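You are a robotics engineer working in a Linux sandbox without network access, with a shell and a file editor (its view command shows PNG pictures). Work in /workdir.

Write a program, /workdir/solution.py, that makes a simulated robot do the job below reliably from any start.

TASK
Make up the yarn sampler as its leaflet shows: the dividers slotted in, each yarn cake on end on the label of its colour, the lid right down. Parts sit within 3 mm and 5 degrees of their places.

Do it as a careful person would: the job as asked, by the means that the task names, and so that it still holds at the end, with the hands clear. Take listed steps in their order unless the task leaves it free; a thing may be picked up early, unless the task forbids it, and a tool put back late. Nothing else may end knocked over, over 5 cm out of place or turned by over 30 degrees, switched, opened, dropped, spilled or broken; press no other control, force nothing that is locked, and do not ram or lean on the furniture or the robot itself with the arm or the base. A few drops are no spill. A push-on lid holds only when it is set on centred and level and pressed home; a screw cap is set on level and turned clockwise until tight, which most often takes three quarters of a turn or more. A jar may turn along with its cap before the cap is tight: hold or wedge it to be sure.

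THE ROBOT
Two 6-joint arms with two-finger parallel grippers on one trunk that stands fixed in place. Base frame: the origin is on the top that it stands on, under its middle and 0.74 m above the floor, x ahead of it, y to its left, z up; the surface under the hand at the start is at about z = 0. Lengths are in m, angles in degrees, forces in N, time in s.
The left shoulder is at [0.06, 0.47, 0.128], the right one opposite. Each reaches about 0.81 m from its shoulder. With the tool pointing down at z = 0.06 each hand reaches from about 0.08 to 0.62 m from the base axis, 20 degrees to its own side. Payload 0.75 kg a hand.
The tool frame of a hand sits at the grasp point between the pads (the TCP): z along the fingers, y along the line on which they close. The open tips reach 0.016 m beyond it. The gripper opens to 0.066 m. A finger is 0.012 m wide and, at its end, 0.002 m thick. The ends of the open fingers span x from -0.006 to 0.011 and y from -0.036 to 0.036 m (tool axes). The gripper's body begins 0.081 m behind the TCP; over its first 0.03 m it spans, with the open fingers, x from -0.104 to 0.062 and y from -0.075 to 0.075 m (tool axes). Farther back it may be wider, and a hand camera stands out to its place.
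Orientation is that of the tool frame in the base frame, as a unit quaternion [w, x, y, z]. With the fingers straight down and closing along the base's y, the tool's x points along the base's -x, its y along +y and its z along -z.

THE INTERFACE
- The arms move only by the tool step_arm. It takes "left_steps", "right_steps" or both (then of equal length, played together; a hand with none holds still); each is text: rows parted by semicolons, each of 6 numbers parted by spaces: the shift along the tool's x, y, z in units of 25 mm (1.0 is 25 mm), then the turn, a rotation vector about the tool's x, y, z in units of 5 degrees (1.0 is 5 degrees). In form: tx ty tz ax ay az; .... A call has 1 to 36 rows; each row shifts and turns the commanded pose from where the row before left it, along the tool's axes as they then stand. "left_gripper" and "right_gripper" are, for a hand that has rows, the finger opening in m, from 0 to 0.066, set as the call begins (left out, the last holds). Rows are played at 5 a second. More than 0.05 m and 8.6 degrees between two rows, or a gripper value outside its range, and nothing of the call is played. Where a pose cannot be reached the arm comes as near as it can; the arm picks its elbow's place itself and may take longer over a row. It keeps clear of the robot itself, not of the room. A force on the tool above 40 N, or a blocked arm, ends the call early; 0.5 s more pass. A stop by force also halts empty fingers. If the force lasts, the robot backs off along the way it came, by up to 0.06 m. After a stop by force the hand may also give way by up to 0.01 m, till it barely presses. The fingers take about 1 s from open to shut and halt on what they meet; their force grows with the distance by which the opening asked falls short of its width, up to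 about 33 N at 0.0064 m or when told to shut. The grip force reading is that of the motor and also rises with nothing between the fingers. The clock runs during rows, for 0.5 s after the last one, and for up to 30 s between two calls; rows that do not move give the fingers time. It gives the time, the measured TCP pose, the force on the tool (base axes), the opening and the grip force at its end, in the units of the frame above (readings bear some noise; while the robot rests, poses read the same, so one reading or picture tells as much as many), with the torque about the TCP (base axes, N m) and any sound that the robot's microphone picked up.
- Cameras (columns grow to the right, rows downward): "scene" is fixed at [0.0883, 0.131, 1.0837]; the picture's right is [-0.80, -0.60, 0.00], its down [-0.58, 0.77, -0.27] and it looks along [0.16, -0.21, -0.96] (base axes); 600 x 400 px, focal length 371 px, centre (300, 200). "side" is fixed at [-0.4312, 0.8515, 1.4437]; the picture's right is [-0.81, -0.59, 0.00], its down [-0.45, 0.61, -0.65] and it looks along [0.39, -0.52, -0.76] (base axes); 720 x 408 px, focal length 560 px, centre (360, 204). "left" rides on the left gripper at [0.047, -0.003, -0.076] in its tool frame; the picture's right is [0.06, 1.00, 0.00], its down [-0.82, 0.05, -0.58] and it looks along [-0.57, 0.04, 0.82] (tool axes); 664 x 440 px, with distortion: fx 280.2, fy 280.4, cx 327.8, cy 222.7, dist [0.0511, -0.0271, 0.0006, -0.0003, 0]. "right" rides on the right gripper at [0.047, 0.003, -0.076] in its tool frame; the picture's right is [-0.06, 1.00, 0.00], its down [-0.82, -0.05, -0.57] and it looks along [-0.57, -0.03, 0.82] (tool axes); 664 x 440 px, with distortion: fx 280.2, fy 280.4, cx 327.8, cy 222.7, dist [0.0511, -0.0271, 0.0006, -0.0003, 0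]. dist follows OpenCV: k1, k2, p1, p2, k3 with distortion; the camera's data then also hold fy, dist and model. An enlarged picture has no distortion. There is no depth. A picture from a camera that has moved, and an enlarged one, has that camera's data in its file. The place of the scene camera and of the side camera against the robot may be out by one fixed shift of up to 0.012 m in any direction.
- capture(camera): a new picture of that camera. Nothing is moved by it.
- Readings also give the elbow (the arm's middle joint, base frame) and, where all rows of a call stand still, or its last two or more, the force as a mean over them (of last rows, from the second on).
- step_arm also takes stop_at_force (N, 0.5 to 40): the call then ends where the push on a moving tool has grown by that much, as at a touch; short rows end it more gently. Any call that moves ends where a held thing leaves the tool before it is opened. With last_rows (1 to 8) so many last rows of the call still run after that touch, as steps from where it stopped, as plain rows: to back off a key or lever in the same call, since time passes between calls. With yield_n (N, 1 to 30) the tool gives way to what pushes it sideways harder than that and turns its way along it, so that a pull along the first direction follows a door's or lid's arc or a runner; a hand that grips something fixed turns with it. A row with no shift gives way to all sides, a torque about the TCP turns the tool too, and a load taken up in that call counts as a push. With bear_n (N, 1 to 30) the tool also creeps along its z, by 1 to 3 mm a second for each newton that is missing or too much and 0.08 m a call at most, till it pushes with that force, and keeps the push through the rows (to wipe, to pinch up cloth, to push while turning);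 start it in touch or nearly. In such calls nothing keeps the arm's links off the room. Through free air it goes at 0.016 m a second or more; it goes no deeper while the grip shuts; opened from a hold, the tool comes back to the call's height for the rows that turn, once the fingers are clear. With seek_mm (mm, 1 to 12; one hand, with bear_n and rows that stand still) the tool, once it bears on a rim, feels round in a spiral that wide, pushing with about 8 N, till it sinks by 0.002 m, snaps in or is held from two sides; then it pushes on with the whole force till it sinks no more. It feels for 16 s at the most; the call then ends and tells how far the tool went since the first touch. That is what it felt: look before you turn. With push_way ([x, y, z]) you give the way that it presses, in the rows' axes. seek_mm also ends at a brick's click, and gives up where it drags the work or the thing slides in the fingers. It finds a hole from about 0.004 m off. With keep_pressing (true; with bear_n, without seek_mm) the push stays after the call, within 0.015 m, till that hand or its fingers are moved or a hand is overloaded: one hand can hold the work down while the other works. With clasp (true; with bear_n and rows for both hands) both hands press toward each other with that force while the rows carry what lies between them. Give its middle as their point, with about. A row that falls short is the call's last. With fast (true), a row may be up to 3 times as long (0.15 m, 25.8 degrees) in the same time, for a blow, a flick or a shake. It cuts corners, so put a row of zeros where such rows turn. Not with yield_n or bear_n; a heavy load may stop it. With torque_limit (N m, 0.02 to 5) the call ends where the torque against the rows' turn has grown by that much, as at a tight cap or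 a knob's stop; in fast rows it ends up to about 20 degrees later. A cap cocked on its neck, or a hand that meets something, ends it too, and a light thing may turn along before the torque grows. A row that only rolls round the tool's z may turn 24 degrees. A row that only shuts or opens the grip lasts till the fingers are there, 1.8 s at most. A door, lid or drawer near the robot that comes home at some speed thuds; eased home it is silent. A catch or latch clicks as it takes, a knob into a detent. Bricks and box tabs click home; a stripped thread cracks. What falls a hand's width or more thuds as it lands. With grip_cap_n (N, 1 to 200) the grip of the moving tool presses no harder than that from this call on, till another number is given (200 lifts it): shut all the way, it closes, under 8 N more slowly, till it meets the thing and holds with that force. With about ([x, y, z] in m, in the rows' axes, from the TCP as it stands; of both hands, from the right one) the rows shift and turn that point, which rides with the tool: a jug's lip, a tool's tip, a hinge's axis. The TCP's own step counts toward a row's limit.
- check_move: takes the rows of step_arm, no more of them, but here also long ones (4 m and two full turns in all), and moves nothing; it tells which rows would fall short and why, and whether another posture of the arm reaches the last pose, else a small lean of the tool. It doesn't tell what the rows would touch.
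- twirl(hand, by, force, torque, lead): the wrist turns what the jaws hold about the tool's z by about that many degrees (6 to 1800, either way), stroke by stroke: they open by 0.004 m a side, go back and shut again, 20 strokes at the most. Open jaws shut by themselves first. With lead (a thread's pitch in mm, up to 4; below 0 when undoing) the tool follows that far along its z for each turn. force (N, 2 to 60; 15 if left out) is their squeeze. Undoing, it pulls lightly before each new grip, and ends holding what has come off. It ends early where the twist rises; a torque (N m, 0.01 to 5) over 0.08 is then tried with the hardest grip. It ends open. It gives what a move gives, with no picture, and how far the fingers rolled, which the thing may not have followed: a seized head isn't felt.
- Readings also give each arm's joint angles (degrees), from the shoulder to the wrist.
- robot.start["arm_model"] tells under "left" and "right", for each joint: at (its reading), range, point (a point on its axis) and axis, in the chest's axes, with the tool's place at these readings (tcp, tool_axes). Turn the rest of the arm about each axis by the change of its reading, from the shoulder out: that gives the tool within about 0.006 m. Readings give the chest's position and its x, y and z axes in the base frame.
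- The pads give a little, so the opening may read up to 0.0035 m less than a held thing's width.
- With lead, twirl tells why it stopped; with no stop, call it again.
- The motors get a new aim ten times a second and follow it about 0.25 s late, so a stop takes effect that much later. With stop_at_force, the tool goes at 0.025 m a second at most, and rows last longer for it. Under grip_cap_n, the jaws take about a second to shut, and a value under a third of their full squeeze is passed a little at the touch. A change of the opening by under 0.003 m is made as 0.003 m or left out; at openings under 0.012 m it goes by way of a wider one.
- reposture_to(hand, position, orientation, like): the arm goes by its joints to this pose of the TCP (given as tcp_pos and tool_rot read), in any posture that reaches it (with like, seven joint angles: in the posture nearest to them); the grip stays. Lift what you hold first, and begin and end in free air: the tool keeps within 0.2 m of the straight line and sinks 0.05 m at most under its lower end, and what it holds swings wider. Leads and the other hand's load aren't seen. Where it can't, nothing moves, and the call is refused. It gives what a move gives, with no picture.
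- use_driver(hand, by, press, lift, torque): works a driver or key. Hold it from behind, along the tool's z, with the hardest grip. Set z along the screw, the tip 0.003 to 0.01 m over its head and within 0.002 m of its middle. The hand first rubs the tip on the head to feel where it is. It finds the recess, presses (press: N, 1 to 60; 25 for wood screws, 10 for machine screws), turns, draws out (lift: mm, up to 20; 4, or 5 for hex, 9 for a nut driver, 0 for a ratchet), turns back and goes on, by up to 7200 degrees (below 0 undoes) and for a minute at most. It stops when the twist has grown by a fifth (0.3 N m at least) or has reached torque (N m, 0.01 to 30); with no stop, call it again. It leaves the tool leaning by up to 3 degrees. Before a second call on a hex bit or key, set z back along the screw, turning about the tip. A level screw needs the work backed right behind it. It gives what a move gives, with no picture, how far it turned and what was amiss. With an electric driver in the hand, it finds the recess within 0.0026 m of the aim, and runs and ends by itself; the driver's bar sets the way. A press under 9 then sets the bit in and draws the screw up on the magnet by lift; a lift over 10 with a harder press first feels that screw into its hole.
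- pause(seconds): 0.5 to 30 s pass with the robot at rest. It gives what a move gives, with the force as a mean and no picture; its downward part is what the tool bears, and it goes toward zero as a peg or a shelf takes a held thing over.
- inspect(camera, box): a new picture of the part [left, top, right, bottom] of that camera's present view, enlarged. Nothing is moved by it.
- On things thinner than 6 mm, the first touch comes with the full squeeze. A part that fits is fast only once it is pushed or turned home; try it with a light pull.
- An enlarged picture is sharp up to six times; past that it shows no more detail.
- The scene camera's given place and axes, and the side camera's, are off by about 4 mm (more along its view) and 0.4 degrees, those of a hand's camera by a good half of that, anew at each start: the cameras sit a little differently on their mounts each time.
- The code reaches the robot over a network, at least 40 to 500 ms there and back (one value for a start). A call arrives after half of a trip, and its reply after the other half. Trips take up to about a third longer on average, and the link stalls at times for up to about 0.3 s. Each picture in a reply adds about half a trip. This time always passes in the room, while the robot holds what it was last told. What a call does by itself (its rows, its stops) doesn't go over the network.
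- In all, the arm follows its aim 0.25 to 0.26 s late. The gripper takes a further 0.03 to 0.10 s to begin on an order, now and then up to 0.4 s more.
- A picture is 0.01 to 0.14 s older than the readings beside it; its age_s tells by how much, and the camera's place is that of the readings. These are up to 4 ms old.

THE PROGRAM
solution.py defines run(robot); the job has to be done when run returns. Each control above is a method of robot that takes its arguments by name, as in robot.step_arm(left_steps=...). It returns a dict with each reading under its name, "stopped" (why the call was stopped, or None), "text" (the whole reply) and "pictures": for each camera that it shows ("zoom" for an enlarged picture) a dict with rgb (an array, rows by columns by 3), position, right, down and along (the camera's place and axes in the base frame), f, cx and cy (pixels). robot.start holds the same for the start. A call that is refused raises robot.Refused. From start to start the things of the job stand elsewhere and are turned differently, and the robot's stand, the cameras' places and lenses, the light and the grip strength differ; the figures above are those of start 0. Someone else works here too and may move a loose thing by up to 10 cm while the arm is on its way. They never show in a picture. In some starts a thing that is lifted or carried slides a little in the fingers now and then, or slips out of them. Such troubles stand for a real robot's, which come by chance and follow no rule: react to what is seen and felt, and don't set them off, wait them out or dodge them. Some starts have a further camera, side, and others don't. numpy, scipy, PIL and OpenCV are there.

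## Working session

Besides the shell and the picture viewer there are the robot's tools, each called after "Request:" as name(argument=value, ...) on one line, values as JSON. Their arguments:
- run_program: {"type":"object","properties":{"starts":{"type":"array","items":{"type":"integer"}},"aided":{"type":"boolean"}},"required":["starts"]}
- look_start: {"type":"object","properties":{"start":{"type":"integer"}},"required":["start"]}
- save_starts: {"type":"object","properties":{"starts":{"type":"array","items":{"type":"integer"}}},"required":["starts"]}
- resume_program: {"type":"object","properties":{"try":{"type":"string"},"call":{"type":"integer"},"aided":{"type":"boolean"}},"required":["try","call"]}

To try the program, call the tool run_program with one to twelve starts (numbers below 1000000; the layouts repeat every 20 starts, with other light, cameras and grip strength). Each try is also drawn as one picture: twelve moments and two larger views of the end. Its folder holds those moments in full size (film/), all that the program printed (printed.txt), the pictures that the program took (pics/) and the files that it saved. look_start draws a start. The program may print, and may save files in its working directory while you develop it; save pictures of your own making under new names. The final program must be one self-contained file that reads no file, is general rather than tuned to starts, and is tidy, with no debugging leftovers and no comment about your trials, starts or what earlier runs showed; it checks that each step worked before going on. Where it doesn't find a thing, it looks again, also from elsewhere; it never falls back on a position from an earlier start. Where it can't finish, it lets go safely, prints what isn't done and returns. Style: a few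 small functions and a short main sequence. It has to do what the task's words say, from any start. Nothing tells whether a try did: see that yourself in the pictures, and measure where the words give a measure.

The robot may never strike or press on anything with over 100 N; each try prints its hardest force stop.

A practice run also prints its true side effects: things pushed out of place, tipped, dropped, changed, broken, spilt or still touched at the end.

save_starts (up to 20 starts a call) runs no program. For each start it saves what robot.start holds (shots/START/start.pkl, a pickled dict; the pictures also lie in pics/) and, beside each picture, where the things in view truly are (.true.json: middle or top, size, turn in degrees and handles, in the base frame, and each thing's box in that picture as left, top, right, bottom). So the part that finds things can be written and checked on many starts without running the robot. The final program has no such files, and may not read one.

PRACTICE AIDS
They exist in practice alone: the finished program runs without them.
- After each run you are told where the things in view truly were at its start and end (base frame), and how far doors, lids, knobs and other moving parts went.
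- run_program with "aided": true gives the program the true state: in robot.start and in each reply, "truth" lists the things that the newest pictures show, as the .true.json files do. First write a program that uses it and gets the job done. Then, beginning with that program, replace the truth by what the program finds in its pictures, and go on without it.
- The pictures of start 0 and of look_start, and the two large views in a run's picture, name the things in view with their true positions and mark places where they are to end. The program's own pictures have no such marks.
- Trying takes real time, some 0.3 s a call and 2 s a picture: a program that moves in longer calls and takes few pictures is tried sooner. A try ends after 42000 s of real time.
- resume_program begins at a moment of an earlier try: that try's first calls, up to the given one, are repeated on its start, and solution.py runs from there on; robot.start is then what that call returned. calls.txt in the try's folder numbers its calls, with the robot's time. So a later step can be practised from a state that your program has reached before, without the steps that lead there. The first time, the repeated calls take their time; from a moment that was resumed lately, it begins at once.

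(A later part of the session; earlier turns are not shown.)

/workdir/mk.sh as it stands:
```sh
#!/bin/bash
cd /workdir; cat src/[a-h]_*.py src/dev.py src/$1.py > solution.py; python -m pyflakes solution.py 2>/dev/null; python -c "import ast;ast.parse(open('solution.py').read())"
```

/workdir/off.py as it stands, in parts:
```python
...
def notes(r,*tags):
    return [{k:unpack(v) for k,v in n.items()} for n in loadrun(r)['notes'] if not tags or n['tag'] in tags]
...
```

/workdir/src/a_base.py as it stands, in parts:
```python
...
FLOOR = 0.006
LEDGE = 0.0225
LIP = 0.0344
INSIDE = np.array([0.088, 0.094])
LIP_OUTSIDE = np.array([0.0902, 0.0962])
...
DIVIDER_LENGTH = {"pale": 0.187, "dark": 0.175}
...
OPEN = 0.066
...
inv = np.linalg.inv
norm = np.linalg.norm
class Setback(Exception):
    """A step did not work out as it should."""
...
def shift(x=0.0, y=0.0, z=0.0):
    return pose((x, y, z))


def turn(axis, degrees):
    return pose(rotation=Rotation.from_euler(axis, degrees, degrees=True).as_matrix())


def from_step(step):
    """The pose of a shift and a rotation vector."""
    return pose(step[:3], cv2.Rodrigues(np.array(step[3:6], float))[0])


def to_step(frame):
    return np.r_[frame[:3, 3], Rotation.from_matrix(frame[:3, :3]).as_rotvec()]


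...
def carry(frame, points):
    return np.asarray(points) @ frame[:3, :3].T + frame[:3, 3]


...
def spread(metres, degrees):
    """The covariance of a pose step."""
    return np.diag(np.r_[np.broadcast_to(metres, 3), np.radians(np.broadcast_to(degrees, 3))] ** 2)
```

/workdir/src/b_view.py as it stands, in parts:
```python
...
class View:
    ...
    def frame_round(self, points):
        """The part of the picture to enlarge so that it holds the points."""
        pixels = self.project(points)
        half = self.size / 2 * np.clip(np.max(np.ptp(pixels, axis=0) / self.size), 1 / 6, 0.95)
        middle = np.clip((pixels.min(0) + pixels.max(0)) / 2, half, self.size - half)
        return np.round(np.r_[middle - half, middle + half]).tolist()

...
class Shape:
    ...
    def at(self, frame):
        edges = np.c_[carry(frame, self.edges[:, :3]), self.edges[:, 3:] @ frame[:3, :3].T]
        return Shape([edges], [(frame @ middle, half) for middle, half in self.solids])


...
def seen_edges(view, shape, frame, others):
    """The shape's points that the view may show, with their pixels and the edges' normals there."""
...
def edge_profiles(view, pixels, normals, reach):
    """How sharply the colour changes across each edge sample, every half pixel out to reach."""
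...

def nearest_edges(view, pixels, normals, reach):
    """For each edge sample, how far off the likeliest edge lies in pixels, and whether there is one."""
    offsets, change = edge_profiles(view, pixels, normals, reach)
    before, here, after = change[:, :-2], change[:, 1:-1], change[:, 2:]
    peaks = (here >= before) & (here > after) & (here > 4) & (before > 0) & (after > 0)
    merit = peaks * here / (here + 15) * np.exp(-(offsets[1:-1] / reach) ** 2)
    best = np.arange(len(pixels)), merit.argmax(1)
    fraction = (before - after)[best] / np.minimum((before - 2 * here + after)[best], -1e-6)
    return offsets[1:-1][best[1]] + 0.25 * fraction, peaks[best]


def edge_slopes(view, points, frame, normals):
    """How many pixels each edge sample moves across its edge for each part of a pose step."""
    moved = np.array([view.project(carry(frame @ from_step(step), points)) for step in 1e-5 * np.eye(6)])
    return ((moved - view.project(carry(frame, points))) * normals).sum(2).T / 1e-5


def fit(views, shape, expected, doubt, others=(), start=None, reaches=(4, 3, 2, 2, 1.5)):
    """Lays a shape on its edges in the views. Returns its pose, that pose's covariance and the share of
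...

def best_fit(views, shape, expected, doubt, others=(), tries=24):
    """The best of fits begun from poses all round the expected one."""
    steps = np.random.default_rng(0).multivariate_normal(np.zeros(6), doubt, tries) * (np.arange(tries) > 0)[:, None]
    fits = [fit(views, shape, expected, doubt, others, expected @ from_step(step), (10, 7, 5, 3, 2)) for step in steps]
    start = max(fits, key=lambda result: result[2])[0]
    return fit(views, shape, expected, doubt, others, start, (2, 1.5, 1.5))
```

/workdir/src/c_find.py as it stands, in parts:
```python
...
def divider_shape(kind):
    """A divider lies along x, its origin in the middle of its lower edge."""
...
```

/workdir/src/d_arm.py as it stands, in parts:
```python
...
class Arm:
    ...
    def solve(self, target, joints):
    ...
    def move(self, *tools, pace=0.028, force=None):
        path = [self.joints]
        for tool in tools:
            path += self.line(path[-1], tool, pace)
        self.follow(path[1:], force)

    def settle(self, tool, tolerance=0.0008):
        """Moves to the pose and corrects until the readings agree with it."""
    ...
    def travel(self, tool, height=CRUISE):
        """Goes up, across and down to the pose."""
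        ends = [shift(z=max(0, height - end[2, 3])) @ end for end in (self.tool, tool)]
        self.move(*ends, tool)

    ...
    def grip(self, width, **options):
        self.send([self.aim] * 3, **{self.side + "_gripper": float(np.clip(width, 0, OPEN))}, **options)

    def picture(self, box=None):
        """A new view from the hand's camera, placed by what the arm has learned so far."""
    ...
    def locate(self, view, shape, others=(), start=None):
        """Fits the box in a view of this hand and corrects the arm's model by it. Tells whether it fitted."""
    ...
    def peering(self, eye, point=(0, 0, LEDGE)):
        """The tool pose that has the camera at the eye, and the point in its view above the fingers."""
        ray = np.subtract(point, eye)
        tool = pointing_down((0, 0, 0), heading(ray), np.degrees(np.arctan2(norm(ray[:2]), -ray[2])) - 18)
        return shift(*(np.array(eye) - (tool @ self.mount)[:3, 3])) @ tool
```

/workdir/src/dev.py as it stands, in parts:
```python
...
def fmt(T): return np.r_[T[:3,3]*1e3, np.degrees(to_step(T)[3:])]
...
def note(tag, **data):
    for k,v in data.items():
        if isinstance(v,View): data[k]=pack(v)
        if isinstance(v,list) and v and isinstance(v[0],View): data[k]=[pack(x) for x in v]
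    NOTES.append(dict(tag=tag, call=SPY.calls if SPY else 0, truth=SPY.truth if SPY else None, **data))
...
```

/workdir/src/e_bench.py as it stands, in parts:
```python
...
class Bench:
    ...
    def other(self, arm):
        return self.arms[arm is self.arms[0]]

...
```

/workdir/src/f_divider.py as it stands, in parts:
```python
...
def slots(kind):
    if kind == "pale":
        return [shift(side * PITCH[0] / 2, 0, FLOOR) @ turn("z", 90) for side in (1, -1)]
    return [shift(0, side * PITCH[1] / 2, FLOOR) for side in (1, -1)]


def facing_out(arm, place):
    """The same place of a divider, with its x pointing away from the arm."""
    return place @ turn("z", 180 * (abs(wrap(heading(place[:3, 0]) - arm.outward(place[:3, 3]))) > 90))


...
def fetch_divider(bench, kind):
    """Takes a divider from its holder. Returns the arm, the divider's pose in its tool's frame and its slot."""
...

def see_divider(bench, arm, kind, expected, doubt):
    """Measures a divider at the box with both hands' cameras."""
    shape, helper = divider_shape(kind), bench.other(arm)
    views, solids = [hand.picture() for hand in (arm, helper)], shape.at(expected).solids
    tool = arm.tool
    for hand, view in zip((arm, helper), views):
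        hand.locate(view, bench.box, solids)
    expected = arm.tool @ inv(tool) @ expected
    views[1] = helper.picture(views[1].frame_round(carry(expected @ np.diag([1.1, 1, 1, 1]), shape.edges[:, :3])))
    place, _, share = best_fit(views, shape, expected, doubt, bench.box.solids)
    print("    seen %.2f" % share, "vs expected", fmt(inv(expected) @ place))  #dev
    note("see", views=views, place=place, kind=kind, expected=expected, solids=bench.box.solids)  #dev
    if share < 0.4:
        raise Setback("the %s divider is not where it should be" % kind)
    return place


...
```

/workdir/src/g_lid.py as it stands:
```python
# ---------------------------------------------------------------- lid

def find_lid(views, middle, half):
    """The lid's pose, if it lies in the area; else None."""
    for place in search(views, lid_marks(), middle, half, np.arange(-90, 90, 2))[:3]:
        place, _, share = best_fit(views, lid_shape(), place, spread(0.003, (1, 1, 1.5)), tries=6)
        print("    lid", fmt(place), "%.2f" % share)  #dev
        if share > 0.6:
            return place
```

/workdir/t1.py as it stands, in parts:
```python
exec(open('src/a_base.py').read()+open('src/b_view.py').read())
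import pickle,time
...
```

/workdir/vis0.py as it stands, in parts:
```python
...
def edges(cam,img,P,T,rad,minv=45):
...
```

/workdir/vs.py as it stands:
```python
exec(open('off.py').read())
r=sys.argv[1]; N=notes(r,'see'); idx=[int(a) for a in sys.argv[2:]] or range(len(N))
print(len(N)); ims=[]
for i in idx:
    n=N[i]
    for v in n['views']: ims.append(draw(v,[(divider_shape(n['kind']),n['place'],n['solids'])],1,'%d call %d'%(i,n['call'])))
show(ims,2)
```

Request:
run_program(starts=[19])

```text
start 19: the program ran to its end; ended at 626 s after 299 calls; force stops 0; side effects: none; picture: runs/014_start19/film.png
truly, at the start (base frame, m): pale divider middle [0.198, 0.068, 0.027], turned -90.0 degrees; dark divider middle [0.475, 0.068, 0.027], turned -90.0 degrees; pale divider middle [0.198, -0.156, 0.027], turned -90.0 degrees; dark divider middle [0.475, -0.156, 0.027], turned -90.0 degrees; sample cake middle [0.333, -0.383, 0.033], turned -90.0 degrees; sample cake middle [0.415, -0.219, 0.033], turned -50.0 degrees; sample cake middle [0.251, -0.301, 0.033], turned -10.0 degrees; sample cake middle [0.415, -0.383, 0.033], turned 30.0 degrees; sample cake middle [0.251, -0.219, 0.033], turned 70.0 degrees; sample cake middle [0.333, -0.219, 0.033], turned 110.0 degrees; sample cake middle [0.415, -0.301, 0.033], turned 150.0 degrees; sample cake middle [0.251, -0.383, 0.033], turned -170.0 degrees; sample cake middle [0.333, -0.301, 0.033], turned -130.0 degrees; sampler lid middle [0.335, 0.221, 0.041], turned -90.0 degrees; yellow baby jumper middle [0.622, 0.741, 0.029], its own corners (two of the hem, then the upper outer ends) [[0.58, 0.812, 0.006], [0.688, 0.631, 0.009], [0.673, 0.771, 0.008], [0.665, 0.769, 0.005]],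 the middle of its top edge [0.659, 0.798, 0.019], 21% lying open; finishing basket middle [0.625, 0.725, 0.04], turned -90.0 degrees
truly, at the end (base frame, m): pale divider middle [0.305, -0.045, 0.032], turned -90.0 degrees; dark divider middle [0.334, -0.014, 0.048], turned -1.0 degrees; pale divider middle [0.365, -0.044, 0.032], turned -90.0 degrees; dark divider middle [0.336, -0.076, 0.032], turned -179.0 degrees; sample cake middle [0.333, -0.383, 0.033], turned -90.0 degrees; sample cake middle [0.415, -0.219, 0.033], turned -50.0 degrees; sample cake middle [0.251, -0.301, 0.033], turned -10.0 degrees; sample cake middle [0.415, -0.383, 0.033], turned 30.0 degrees; sample cake middle [0.251, -0.219, 0.033], turned 70.0 degrees; sample cake middle [0.333, -0.219, 0.033], turned 110.0 degrees; sample cake middle [0.415, -0.301, 0.033], turned 150.0 degrees; sample cake middle [0.251, -0.383, 0.033], turned -170.0 degrees; sample cake middle [0.333, -0.301, 0.033], turned -130.0 degrees; sampler lid middle [0.335, 0.221, 0.041], turned -90.0 degrees; yellow baby jumper middle [0.622, 0.741, 0.029], its own corners (two of the hem, then the upper outer ends) [[0.58, 0.812, 0.006], [0.688, 0.631, 0.009], [0.673, 0.771, 0.008], [0.665, 0.769, 0.005]], the middle of its top edge [0.659, 0.798, 0.019], 21% lying open; finishing basket middle [0.625, 0.725, 0.04], turned -90.0 degrees
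5  0.15 -3.45 -0.68]
    locate left 0.72 [ 0.05 -0.1  -0.09  0.01  0.02  0.02]
    locate right 0.83 [ 0.07 -0.03 -0.02 -0.02  0.01  0.01]
    seen 0.82 vs expected [-0.06 -0.39 -0.48  0.09  0.62 -0.04]
  over [-1.21 -0.87 -1.49  0.01  0.97 -0.09]
    locate left 0.72 [-0.25  0.07 -0.09  0.02  0.02 -0.01]
    locate right 0.83 [-0.04  0.   -0.04 -0.01  0.01  0.01]
    seen 0.80 vs expected [-0.2  -0.41  0.34  0.07  0.01 -0.05]
  over [-0.75  0.03 -0.    0.17  0.13 -0.08]
     step [-0.02 -0.45  5.41 -0.14 -0.27  0.03] [0.9, -2.2, 2.4]
     step [-0.21 -0.92  1.43 -0.21 -0.58 -0.02] [12.0, -8.9, -0.1]
     step [-0.55 -0.84  2.24 -0.   -0.88 -0.41] [0.5, 11.3, -1.5]
    first share 0.69
    locate left 0.69 [ 0.16  0.51  0.28 -0.    0.    0.03]
    locate right 0.82 [ 0.01  0.05  0.13  0.02 -0.    0.  ]
    seen 0.68 vs expected [ 0.82 -0.45 -1.13 -0.06 -0.72  0.25]
  started [-0.07 -0.79  1.41 -0.07 -1.59 -0.13] [-0.99  3.84 -0.59 -1.03]
     press 6 [-0.87 -2.38 16.29 -1.1  -0.77 -0.5 ] [-1.1, 1.3, 22.4]
    first share 0.66
    locate left 0.67 [ 0.04 -0.33  0.12 -0.06  0.03  0.07]
    locate right 0.80 [-0.01 -0.05 -0.04  0.    0.03 -0.  ]
    seen 0.75 vs expected [ 0.27 -0.15  0.38  0.52 -3.32 -1.14]
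  down [-0.59 -2.84 16.8  -0.64 -4.07 -1.54]
     press 14 [-1.72 -2.38 15.56 -0.99 -0.66 -0.65] [-9.1, 14.2, 24.7]
    first share 0.63
    locate left 0.63 [-0.54  0.09 -0.1   0.01  0.06  0.05]
    locate right 0.80 [-0.13  0.12  0.04  0.01  0.03  0.01]
    seen 0.70 vs expected [ 0.23 -0.36  0.97  0.17 -3.5  -0.75]
  down [-2.04 -2.64 16.51 -0.82 -4.11 -1.32]
     press 22 [-4.78 -2.05 -5.23 -0.13  0.29 -0.73] [-3.5, 3.4, 16.8]
    first share 0.50
    locate left 0.50 [-0.1  -0.09 -0.07 -0.01 -0.01 -0.01]
    locate right 0.79 [-0.07 -0.08 -0.08  0.01  0.05 -0.02]
    seen 0.50 vs expected [ 0.45  1.38 -5.72  0.42  0.3  -0.56]
  down [ -4.34  -0.69 -10.96   0.3    0.59  -1.29]
     press 28 [ -4.36   0.15 -11.27   0.67   0.39  -0.75] [4.7, -9.3, 16.0]
    first share 0.57
    locate left 0.57 [-0.02 -0.27 -0.14 -0.01 -0.03 -0.06]
    locate right 0.78 [-0.06 -0.18 -0.07  0.01  0.04 -0.03]
    seen 0.47 vs expected [-1.03  0.8  -4.4   0.47 -2.05 -0.26]
  down [ -5.39   0.75 -15.81   1.11  -1.69  -1.09]
    first share 0.59
    locate left 0.78 [-1.21 -0.63 -0.11  0.02  0.04 -0.23]
    locate right 0.79 [-0.82 -0.09 -0.27  0.02  0.09 -0.06]
    seen 0.43 vs expected [ 0.02  0.47 -0.21  0.36 -0.19 -0.33]
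  released [-1.05 -0.15 -0.3   0.38 -0.14 -0.56]
```

```bash
cd /workdir && grep -v "locate\|first share\|dividers\|lid" runs/014*/printed.txt | head -90; python vs.py 014 -6 -5 -3 -1
```

```text
== pale 45
  picked pale left lean 8 width 0.0032 [-0.05  0.    1.1   0.   -0.    0.  ]
    seen 0.60 vs expected [-1.02  1.08 -0.92 -0.09 -0.13  0.08]
  over [-0.96  1.37 -1.25 -0.17 -0.06 -0.16]
    seen 0.58 vs expected [-2.72  0.53  4.77  0.14  0.75 -0.05]
  over [-2.71  0.46  4.41  0.21  0.95  0.22]
    seen 0.78 vs expected [ 1.09  0.76 -2.99  0.31 -0.7  -0.02]
  over [ 1.13  1.09 -3.93  0.23 -0.8  -0.07]
     step [ 0.79  0.57  1.63  0.12 -0.17  0.  ] [0.7, -0.2, 2.9]
     step [ 1.88  0.51  0.81 -0.3   0.09 -0.01] [4.8, -16.5, 0.5]
     step [ 1.29 -0.02  2.8  -0.37 -0.44  0.06] [-4.3, 2.4, -0.1]
    seen 0.81 vs expected [-0.75  0.76 -0.23  0.37 -0.71 -0.35]
  started [ 0.88  0.56  2.11  0.01 -1.17 -0.32] [0.04 4.01 1.08 0.2 ]
     press 6 [ 1.85 -1.45 -0.74 -0.01 -0.26 -0.28] [1.8, -5.9, 9.5]
    seen 0.76 vs expected [-0.74  0.67 -0.08  0.24  0.39  0.24]
  down [ 0.9  -0.27 -0.47  0.25  0.13 -0.  ]
    seen 0.86 vs expected [-0.83  0.33  0.01  0.64  0.06  0.05]
  released [-0.62 -0.06 -0.49  0.6   0.1   0.01]
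== pale 91
  picked pale right lean 4 width 0.003 [-2.01  0.   -0.86  0.   -0.    0.  ]
    seen 0.70 vs expected [ 5.77 -0.07  3.76 -0.7   0.37 -0.57]
  over [ 5.73  0.41  2.97 -0.45  0.4  -0.78]
    seen 0.70 vs expected [-0.84 -0.04 -1.47 -0.23  0.25 -0.04]
  over [ 1.2  -1.18  0.26 -0.56 -0.14 -0.04]
    seen 0.69 vs expected [-0.31  0.04  0.14 -0.17  0.05 -0.04]
  over [-0.24  0.13  0.42 -0.29  0.02 -0.07]
     step [ 1.43 -0.69  2.36 -0.36 -0.44  0.04] [0.0, 0.0, 2.3]
     step [ 2.68  0.82  1.93  0.25 -0.5   0.08] [5.9, 15.6, -1.5]
     step [ 2.32  0.37  3.81  0.42 -0.78  0.17] [-5.0, 0.1, -0.1]
    seen 0.58 vs expected [ 0.04 -0.   -0.18 -0.15 -0.78  0.34]
  started [ 3.39  0.52  3.44  0.22 -1.64  0.55] [ 1.4   6.12 -0.37  0.76]
    seen 0.69 vs expected [ 0.04 -0.12  0.08  0.05 -0.66 -0.32]
  over [ 0.22 -0.52 -0.44  0.13 -0.73 -0.4 ]
     step [ 1.28 -0.36  5.13 -0.29 -0.61 -0.26] [1.6, 0.5, 3.6]
     step [ 4.36  1.25  2.64 -0.04 -0.56  0.39] [4.2, 15.6, 5.3]
     step [ 3.68  1.03  3.89  0.33 -0.78  0.21] [-6.0, 0.4, 0.3]
    seen 0.62 vs expected [-0.13 -0.28 -0.48  0.02  0.07  0.03]
  started [ 2.72  0.9   3.7   0.34 -0.66  0.24] [1.28 4.78 0.51 2.62]
     press 6 [ 2.7   0.79  0.21 -0.05 -0.15  0.12] [3.4, 6.9, 13.1]
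    seen 0.71 vs expected [-0.18 -0.3   0.03  0.44  0.16 -0.05]
  down [2.3  0.32 0.16 0.37 0.05 0.04]
     press 14 [ 2.01  0.32  0.28  0.06 -0.26  0.11] [5.7, 9.2, 11.4]
    seen 0.71 vs expected [-0.44 -0.16 -0.11  0.18  0.3  -0.02]
  down [1.88 0.29 0.21 0.22 0.04 0.1 ]
    seen 0.88 vs expected [-0.85  0.38  0.47 -0.35  0.14 -0.01]
  released [-0.44  0.26  0.32 -0.34  0.13 -0.  ]
== dark 167
  picked dark right lean 4 width 0.003 [-0.35  0.    0.86  0.   -0.    0.  ]
    seen 0.73 vs expected [ 0.78 -0.23  0.47 -0.42 -0.33 -0.28]
  over [ 1.33  0.21  0.89 -0.27 -0.34 -0.28]
     step [ 1.25  0.87  0.77  0.04 -0.23 -0.04] [0.8, 1.0, 3.1]
     step [-0.29  0.21 -0.83 -0.1  -0.19 -0.05] [11.9, 6.8, -1.7]
     step [-0.99  0.03  1.08 -0.03 -0.6   0.48] [1.5, -5.0, -1.6]
    seen 0.73 vs expected [ 0.23  0.54  0.13  0.07 -0.72 -0.75]
  started [-0.32 -0.09  1.11  0.03 -1.3  -0.34] [-0.61  3.1   0.43 -0.88]
     press 6 [-0.21 -0.1  -0.21  0.01  0.19 -0.27] [-1.2, -1.5, 9.2]
    seen 0.72 vs expected [ 0.22 -0.17 -0.   -0.4  -0.29  0.42]
  down [-0.67 -0.48  0.09 -0.38 -0.02  0.05]
    seen 0.81 vs expected [ 0.12 -0.72 -0.04 -0.54  0.04 -0.06]
  released [ 0.29 -0.48  0.05 -0.52  0.03 -0.07]
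== dark 209
  picked dark left lean 8 width 0.003 [-0.68  0.   -0.32  0.   -0.    0.  ]
    seen 0.61 vs expected [-0.15  0.12  1.08 -0.07  0.49  0.03]
  over [-0.06  0.47  0.37 -0.11  0.65  0.05]
     step [ 0.63 -0.12 -1.92 -0.02 -0.07  0.31] [2.1, -1.2, 1.5]
     step [ 2.54  0.81 -0.67  0.23 -0.38  0.27] [9.1, -3.0, -2.6]
     step [ 1.71 -0.4   4.27  0.2  -1.07 -0.38] [2.0, 11.2, -0.8]
    seen 0.60 vs expected [ 1.39 -0.46 -0.73 -0.27 -2.61  0.5 ]
  started [ 2.62 -0.35  3.65 -0.04 -3.65  0.21] [-0.02  9.22 -0.67 -1.92]
    seen 0.59 vs expected [ 1.4  -0.39  1.84  0.21 -3.4  -0.5 ]
  over [ 1.37 -0.57  0.85  0.15 -3.45 -0.68]
    seen 0.82 vs expected [-0.06 -0.39 -0.48  0.09  0.62 -0.04]
  over [-1.21 -0.87 -1.49  0.01  0.97 -0.09]
    seen 0.80 vs expected [-0.2  -0.41  0.34  0.07  0.01 -0.05]
  over [-0.75  0.03 -0.    0.17  0.13 -0.08]
     step [-0.02 -0.45  5.41 -0.14 -0.27  0.03] [0.9, -2.2, 2.4]
     step [-0.21 -0.92  1.43 -0.21 -0.58 -0.02] [12.0, -8.9, -0.1]
     step [-0.55 -0.84  2.24 -0.   -0.88 -0.41] [0.5, 11.3, -1.5]
    seen 0.68 vs expected [ 0.82 -0.45 -1.13 -0.06 -0.72  0.25]
  started [-0.07 -0.79  1.41 -0.07 -1.59 -0.13] [-0.99  3.84 -0.59 -1.03]
     press 6 [-0.87 -2.38 16.29 -1.1  -0.77 -0.5 ] [-1.1, 1.3, 22.4]
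    seen 0.75 vs expected [ 0.27 -0.15  0.38  0.52 -3.32 -1.14]
  down [-0.59 -2.84 16.8  -0.64 -4.07 -1.54]
     press 14 [-1.72 -2.38 15.56 -0.99 -0.66 -0.65] [-9.1, 14.2, 24.7]
    seen 0.70 vs expected [ 0.23 -0.36  0.97  0.17 -3.5  -0.75]
  down [-2.04 -2.64 16.51 -0.82 -4.11 -1.32]
     press 22 [-4.78 -2.05 -5.23 -0.13  0.29 -0.73] [-3.5, 3.4, 16.8]
    seen 0.50 vs expected [ 0.45  1.38 -5.72  0.42  0.3  -0.56]
  down [ -4.34  -0.69 -10.96   0.3    0.59  -1.29]
     press 28 [ -4.36   0.15 -11.27   0.67   0.39  -0.75] [4.7, -9.3, 16.0]
30
```

View /workdir/v/a.png

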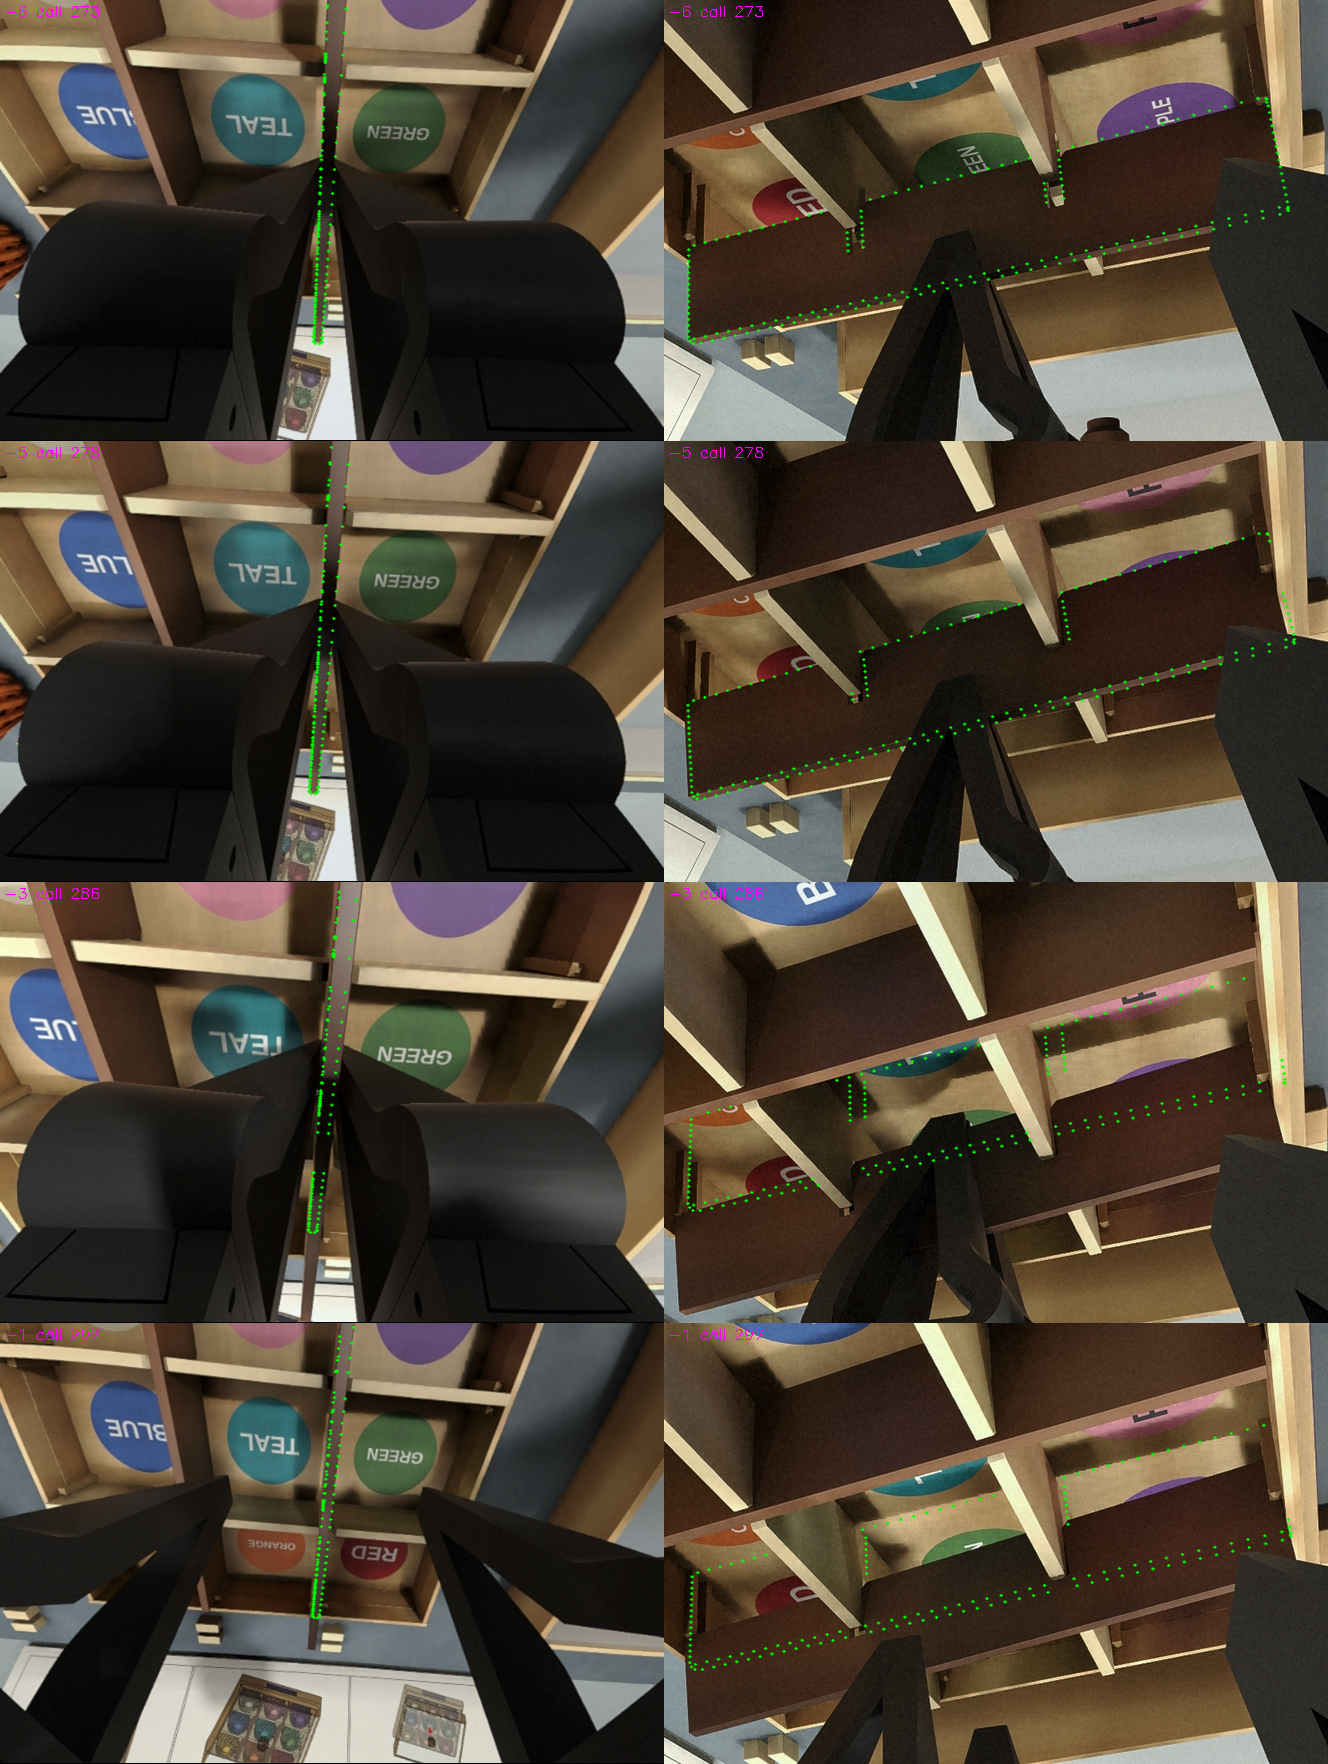

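```bash
cd /workdir && python - <<'E'
p='src/b_view.py'; s=open(p).read()
old=s[s.index("def best_fit"):]
new='''def edge_table(views, shape, frame, others, reach):
    """For each edge sample, the edges that lie across it out to reach, and its slopes."""
    tables, slopes = [], []
    for view in views:
        points, pixels, normals = seen_edges(view, shape, frame, others)
        change = edge_profiles(view, pixels, normals, reach)[1]
        tables.append(edge_peaks(change) * change[:, 1:-1] / (change[:, 1:-1] + 8))
        slopes.append(edge_slopes(view, points, frame, normals))
    return np.float32(np.vstack(tables)), np.vstack(slopes)


def best_fit(views, shape, expected, doubt, others=()):
    """Breeds poses all round the expected one for the best match with the edges, and fits from there."""
    random, root, start = np.random.default_rng(0), np.linalg.cholesky(doubt), expected
    for reach, blurs in ((60, (8, 6, 4, 3, 2, 2, 1.5, 1.5)), (30, (2, 1.5, 1.5, 1.5))):
        table, slopes = edge_table(views, shape, start, others, reach)
        if len(table) == 0:
            break
        origin, best = np.linalg.solve(root, to_step(inv(expected) @ start)), np.zeros((1, 6))
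        for blur in blurs:
            merit = cv2.GaussianBlur(table, (2 * int(3 * blur) + 1, 1), blur) * blur * 2.5
            merit = np.minimum(merit, 0.9) - 0.5 * cv2.blur(merit, (int(8 * blur) + 1, 1))
            sizes = random.choice([0, 1.5, 0.4, 0.1], (900, 6), p=[0.4, 0.2, 0.2, 0.2]) if len(best) > 1 or reach < 60 else 1.3
            steps = np.vstack([best, np.resize(best, (900, 6)) + sizes * random.normal(size=(900, 6))])
            columns = np.clip(2 * steps @ (slopes @ root).T + table.shape[1] / 2, 0, table.shape[1] - 1).astype(int)
            score = merit[np.arange(len(table)), columns].sum(1) - 0.5 * np.sum((origin + steps) ** 2, 1)
            best = steps[np.argsort(-score)[:45]]
        start = start @ from_step(root @ best[0])
    return fit(views, shape, expected, doubt, others, start, (2, 1.5, 1.5))


'''
s=s.replace(old,new)
s=s.replace('''def nearest_edges(view''','''def edge_peaks(change):
    before, here, after = change[:, :-2], change[:, 1:-1], change[:, 2:]
    return (here >= before) & (here > after) & (here > 4) & (before > 0) & (after > 0)


def nearest_edges(view''')
s=s.replace('''    before, here, after = change[:, :-2], change[:, 1:-1], change[:, 2:]
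    peaks = (here >= before) & (here > after) & (here > 4) & (before > 0) & (after > 0)
    merit''','''    before, here, after, peaks = change[:, :-2], change[:, 1:-1], change[:, 2:], edge_peaks(change)
    merit''')
open(p,'w').write(s)
import re
for p in ('src/f_divider.py','src/g_lid.py'):
    s=open(p).read(); s=re.sub(r", tries=\d+","",s); open(p,'w').write(s)
E
cat > t20.py <<'E'
exec(open('off.py').read())
r=sys.argv[1]; N=notes(r,'see'); ims=[]
for i,n in enumerate(N):
    kind=n['kind']; sl=min(slots(kind),key=lambda s:norm(s[:2,3]-n['place'][:2,3])); sl=sl@turn('z',180*(sl[:3,0]@n['place'][:3,0]<0))
    t0=time.time(); res=[best_fit(n['views'],divider_shape(kind),n['expected']@from_step(d),spread((0.004, 0.0007, 0.006), (0.5, 3, 0.4)),n['solids']) for d in (np.zeros(6),np.array([0.003,0,-0.003,0,0.02,0]),np.array([-0.003,0,0.003,0,-0.02,0]))]
    hs=fit(n['views'][1:],divider_shape(kind),res[0][0],spread(1e-5,1e-3),n['solids'],reaches=(1.5,))[2]
    print(i,n['call'],kind,'old',fmt(inv(sl)@n['place'])[[0,2,4]],'new',fmt(inv(sl)@res[0][0]),'%.2f h%.2f'%(res[0][2],hs),'var',*[fmt(inv(res[0][0])@x[0])[[0,2]] for x in res[1:]],'%.1f'%((time.time()-t0)/3))
E
python t20.py 014
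```

```text
0 62 pale old [ 1.9  40.61 -4.06] new [ 0.08  1.49 42.84  0.15 -4.01 -0.16] 0.93 h0.91 var [-0.    0.03] [-0.02 -0.  ] 0.1
1 67 pale old [-0.24 46.13 -3.05] new [ 0.15  0.56 43.61  0.39 -3.81  0.23] 0.92 h0.87 var [ 0.01 -0.01] [-0.04 -0.01] 0.1
2 73 pale old [ 4.18 38.08 -4.8 ] new [ 2.55  1.13 37.93  0.32 -4.81 -0.05] 0.90 h0.85 var [0.03 0.07] [0.03 0.03] 0.1
3 79 pale old [ 0.88 23.51 -1.17] new [-0.63  0.59 23.47  0.03 -1.17 -0.34] 0.89 h0.89 var [0.3  0.01] [-0.03 -0.  ] 0.1
4 84 pale old [ 0.9  -0.47  0.13] new [-0.54 -0.28 -0.46  0.28  0.1  -0.03] 0.80 h0.78 var [ 0.14 -0.  ] [-0.03 -0.05] 0.1
5 91 pale old [-0.62 -0.49  0.1 ] new [-0.59 -0.17 -0.45  0.45  0.09 -0.02] 0.83 h0.74 var [ 0.05 -0.03] [-0.03 -0.03] 0.1
6 114 pale old [ 8.28 45.28 -3.6 ] new [ 3.57  0.43 44.98 -0.52 -3.64 -0.77] 0.77 h0.79 var [-0.1  -0.04] [-0.13 -0.07] 0.1
7 128 pale old [ 3.95 42.27 -4.14] new [-0.77 -1.18 41.92 -0.58 -4.17 -0.01] 0.81 h0.82 var [10.47 -0.01] [-0.01 -0.01] 0.1
8 134 pale old [ 2.51 42.33 -3.98] new [-1.39  0.14 42.05 -0.22 -4.02  0.01] 0.80 h0.83 var [-0.03 -0.01] [0.   0.01] 0.1
9 140 pale old [ 3.39 24.84 -1.64] new [-0.48  0.31 24.55  0.52 -1.76  0.79] 0.73 h0.75 var [0.02 0.06] [ 0.02 -0.  ] 0.1
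10 145 pale old [ 3.02 41.5  -4.73] new [-0.55 -0.46 41.23  0.15 -4.76 -0.34] 0.78 h0.85 var [-0.14 -0.04] [-0.18 -0.1 ] 0.1
11 151 pale old [ 2.72 25.1  -0.66] new [-0.51  0.8  24.92  0.73 -0.77  0.42] 0.74 h0.80 var [0.07 0.08] [0.01 0.04] 0.1
12 156 pale old [2.3  0.16 0.05] new [-0.28  0.43  0.28  0.25  0.17 -0.12] 0.71 h0.73 var [-0.12 -0.14] [-0.19 -0.08] 0.1
13 160 pale old [1.88 0.21 0.04] new [-0.48  0.31  0.25  0.18  0.11  0.01] 0.75 h0.78 var [-0.   -0.02] [-0.03  0.  ] 0.1
14 167 pale old [-0.44  0.32  0.13] new [-0.45  0.26  0.33 -0.35  0.13 -0.01] 0.89 h0.88 var [-1.77 -0.04] [-0.07 -0.03] 0.1
15 191 dark old [ 4.05 42.48 -4.34] new [ 4.13 -0.04 42.42 -0.59 -4.39 -0.24] 0.78 h0.81 var [-0.02  0.01] [-0.01  0.01] 0.1
16 197 dark old [-0.32 22.51 -1.3 ] new [ 0.2  -0.4  22.42 -0.26 -1.4  -0.17] 0.76 h0.74 var [-0.51 -0.02] [-0.53  0.09] 0.1
17 202 dark old [-0.67  0.09 -0.02] new [-0.64 -0.39  0.14 -0.36 -0.03  0.05] 0.73 h0.80 var [ 0.15 -0.01] [-0.   -0.05] 0.1
18 209 dark old [0.29 0.05 0.03] new [ 0.31 -0.45  0.06 -0.49  0.04 -0.08] 0.82 h0.87 var [-1.    0.05] [-0.98  0.  ] 0.1
19 229 dark old [ 2.7  41.87 -3.35] new [ 2.82  0.52 42.59  0.06 -4.1   0.06] 0.78 h0.71 var [-0.02 -0.01] [-0.02 -0.01] 0.1
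20 235 dark old [ 2.62 25.05 -3.65] new [ 2.81 -0.23 26.21  0.26 -4.85  0.18] 0.83 h0.82 var [-0.01 -0.01] [-0.06 -0.03] 0.1
21 248 dark old [ 4.09 42.45 -7.45] new [ 4.07 -0.51 41.71  0.3  -6.71 -0.64] 0.81 h0.74 var [ 0.02 -0.01] [-0.06  0.  ] 0.1
22 262 dark old [ 1.68 39.93 -3.03] new [ 1.67 -0.88 39.92 -0.   -3.03 -0.09] 0.82 h0.76 var [0.03 0.  ] [0. 0.] 0.1
23 267 dark old [ 2.04 41.45 -3.87] new [ 2.03  0.03 41.45  0.17 -3.86 -0.07] 0.81 h0.77 var [0.01 0.01] [-0.01  0.  ] 0.1
24 273 dark old [-0.07 22.81 -1.59] new [-0.18 -0.74 23.19  0.06 -1.23 -0.14] 0.82 h0.81 var [0.01 0.  ] [-0.02  0.02] 0.1
25 278 dark old [-0.59 16.8  -4.07] new [ 0.8  -2.86 16.88 -0.63 -4.08 -1.55] 0.83 h0.78 var [ 0.02 -0.01] [-3.    0.01] 0.1
26 282 dark old [-2.04 16.51 -4.11] new [ 0.84 -2.71 16.72 -0.83 -4.12 -1.33] 0.77 h0.82 var [-0.   -0.07] [-0.01 -0.06] 0.1
27 286 dark old [ -4.34 -10.96   0.59] new [ -4.58  -2.34 -11.89  -0.11  -1.    -1.14] 0.46 h0.39 var [ 3.78 -7.12] [ 1.04 28.01] 0.1
28 290 dark old [ -5.39 -15.81  -1.69] new [ -3.8    0.84 -19.74   1.15  -4.57  -1.14] 0.55 h0.40 var [ 2.97 -0.03] [2.95 1.27] 0.1
29 297 dark old [-1.05 -0.3  -0.14] new [ 0.54 -1.69 16.69 -0.24 -4.01 -0.53] 0.77 h0.82 var [ -4.1  -34.72] [ 0.05 -0.21] 0.1
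```

```bash
cd /workdir && python - <<'E'
p='src/f_divider.py'; s=open(p).read()
old=s[s.index("def see_divider"):]
new='''def see_divider(bench, arm, kind, expected):
    """Measures a divider at the box with both hands' cameras."""
    shape, helper, tool = divider_shape(kind), bench.other(arm), arm.tool
    views, solids = [hand.picture() for hand in (arm, helper)], shape.at(expected).solids
    for hand, view in zip((arm, helper), views):
        hand.locate(view, bench.box, solids)
    expected = arm.tool @ inv(tool) @ expected
    views[1] = helper.picture(views[1].frame_round(carry(expected @ np.diag([1.1, 1, 1, 1]), shape.edges[:, :3])))
    for scale in (1, 2.5):
        doubt = spread((0.004 * scale, 0.001, 0.004 * scale), (0.6, 2.5 * scale, 0.6))
        place, _, share = best_fit(views, shape, expected, doubt, bench.box.solids)
        print("    seen %.2f" % share, "vs expected", fmt(inv(expected) @ place))  #dev
        note("see", views=views, place=place, kind=kind, expected=expected, solids=bench.box.solids)  #dev
        if share > 0.6:
            return place
    raise Setback("the %s divider is not where it should be" % kind)


class HeldDivider:
    """A divider in a hand on its way into a slot, whose x points away from the arm."""

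    def __init__(self, bench, arm, kind, held, slot):
        self.bench, self.arm, self.kind, self.held, self.slot = bench, arm, kind, held, slot
        self.end = DIVIDER_LENGTH[kind] / 2

    def tool_for(self, gap, z, tilt, swing=0.0):
        """The tool pose that has the near foot at z and a gap from the wall, the far end raised and swung aside."""
        foot = self.slot @ shift(gap - self.end - 0.0005, 0, z - FLOOR)
        return foot @ turn("z", swing) @ turn("y", -tilt) @ shift(self.end) @ inv(self.held)

    def look(self):
        """Where the near and the far foot are, from their places in the slot."""
        place = see_divider(self.bench, self.arm, self.kind, self.arm.tool @ self.held)
        self.held, ends = inv(self.arm.tool) @ place, np.array([(-self.end, 0, 0), (self.end, 0, 0)])
        print("  feet", (carry(inv(self.slot) @ place, ends) - ends).ravel() * 1e3, self.arm.reply[self.arm.side + "_contact_force"])  #dev
        return carry(inv(self.slot) @ place, ends) - ends

    def hover(self):
        for _ in range(4):
            self.arm.settle(self.tool_for(0.003, LIP + 0.007, 4))
            self.look()
            miss = to_step(inv(self.tool_for(0.003, LIP + 0.007, 4) @ self.held) @ self.arm.tool @ self.held)
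            if norm(miss * (0.6, 1, 0.4, 0.02, 0.05, 0.09)) < 0.0012:
                break

    def start_in(self):
        """Sets the near end against the wall and swings the far end down between its ribs. Tells if it went."""
        self.hover()
        self.arm.move(self.tool_for(0.003, LIP - 0.008, 4), pace=0.003)
        for push in (4, 6.5, 9):
            to_wall = -push * self.slot[:3, 0]
            self.arm.move(self.tool_for(0, LIP - 0.008, 4), pace=0.003, force=to_wall)
            near, _ = self.look()
            if near[2] > LIP - FLOOR - 0.001 or abs(near[1]) > 0.0025:
                return False
            if near[0] < 0.0008:
                break
        swings = ((0.026, 1.6, 0), (0.025, 1, 1), (0.024, 0.5, -1), (0.023, 0, 1), (0.023, -0.5, 0))
        self.arm.move(*(self.tool_for(0, *swing) for swing in swings), pace=0.003, force=to_wall)
        feet = self.look()
        return np.all(np.abs(feet[:, 1]) < 0.0018) and np.all(feet[:, 2] < RIB_TOP - FLOOR - 0.0015)

    def press_home(self):
        self.arm.move(self.tool_for(0.0005, FLOOR + 0.01, 0), pace=0.003, force=(0, 0, 0))
        for push in (5, 10, 15):
            self.arm.move(self.tool_for(0.0005, FLOOR, 0), pace=0.003, force=(0, 0, -push))
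            if self.look()[:, 2].max() < 0.0012:
                break
        self.arm.move(self.arm.tool, force=(0, 0, 0))

    def slot_in(self):
        for _ in range(6):
            if self.start_in():
                return self.press_home()
            self.arm.move(shift(*0.001 * self.slot[:3, 0]) @ self.arm.tool, force=(0, 0, 0))
            self.arm.move(shift(z=0.02) @ self.arm.tool, pace=0.004)
        raise Setback("the %s divider does not go in" % self.kind)


def is_seated(slot, place):
    return np.all(np.abs(to_step(inv(slot) @ place)) < (0.0025, 0.002, 0.0012, 0.07, 0.012, 0.02))


def put_divider(bench, kind):
    arm, held, chosen = fetch_divider(bench, kind)
    slot, helper = facing_out(arm, chosen), bench.other(arm)
    divider = HeldDivider(bench, arm, kind, held, slot)
    over = divider.tool_for(0.003, LIP + 0.022, 4)
    raised = shift(z=over[2, 3] - arm.tool[2, 3]) @ arm.tool
    arm.move(raised, over)
    x, y = (-0.19, 0.15) if kind == "pale" else (-0.08, 0.22)
    helper.travel(helper.peering((x, helper.sign * y, 0.18)))
    divider.slot_in()
    arm.grip(0.014)
    arm.move(shift(z=0.04) @ arm.tool, pace=0.008)
    arm.grip(OPEN)
    place = see_divider(bench, arm, kind, slot)
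    print("  released", fmt(inv(slot) @ place))  #dev
    if not is_seated(slot, place):
        raise Setback("the %s divider is not right down" % kind)
    bench.box += divider_shape(kind).at(slot)
    bench.free[kind] = [other for other in bench.free[kind] if other is not chosen]


'''
s=s.replace(old,new); open(p,'w').write(s)
p='src/a_base.py'; s=open(p).read()
s=s.replace("LIP = 0.0344\n","RIB_TOP = 0.0295\nLIP = 0.0344\n"); open(p,'w').write(s)
p='src/b_view.py'; s=open(p).read()
s=s.replace("((60, (8, 6, 4, 3, 2, 2, 1.5, 1.5)), (30, (2, 1.5, 1.5, 1.5)))","((60, (8, 6, 4, 3, 2, 2, 1.5, 1.5)), (45, (2, 2, 1.5, 1.5, 1.5, 1.5)))")
open(p,'w').write(s)
E
./mk.sh x6
```

```text
(no output)
```

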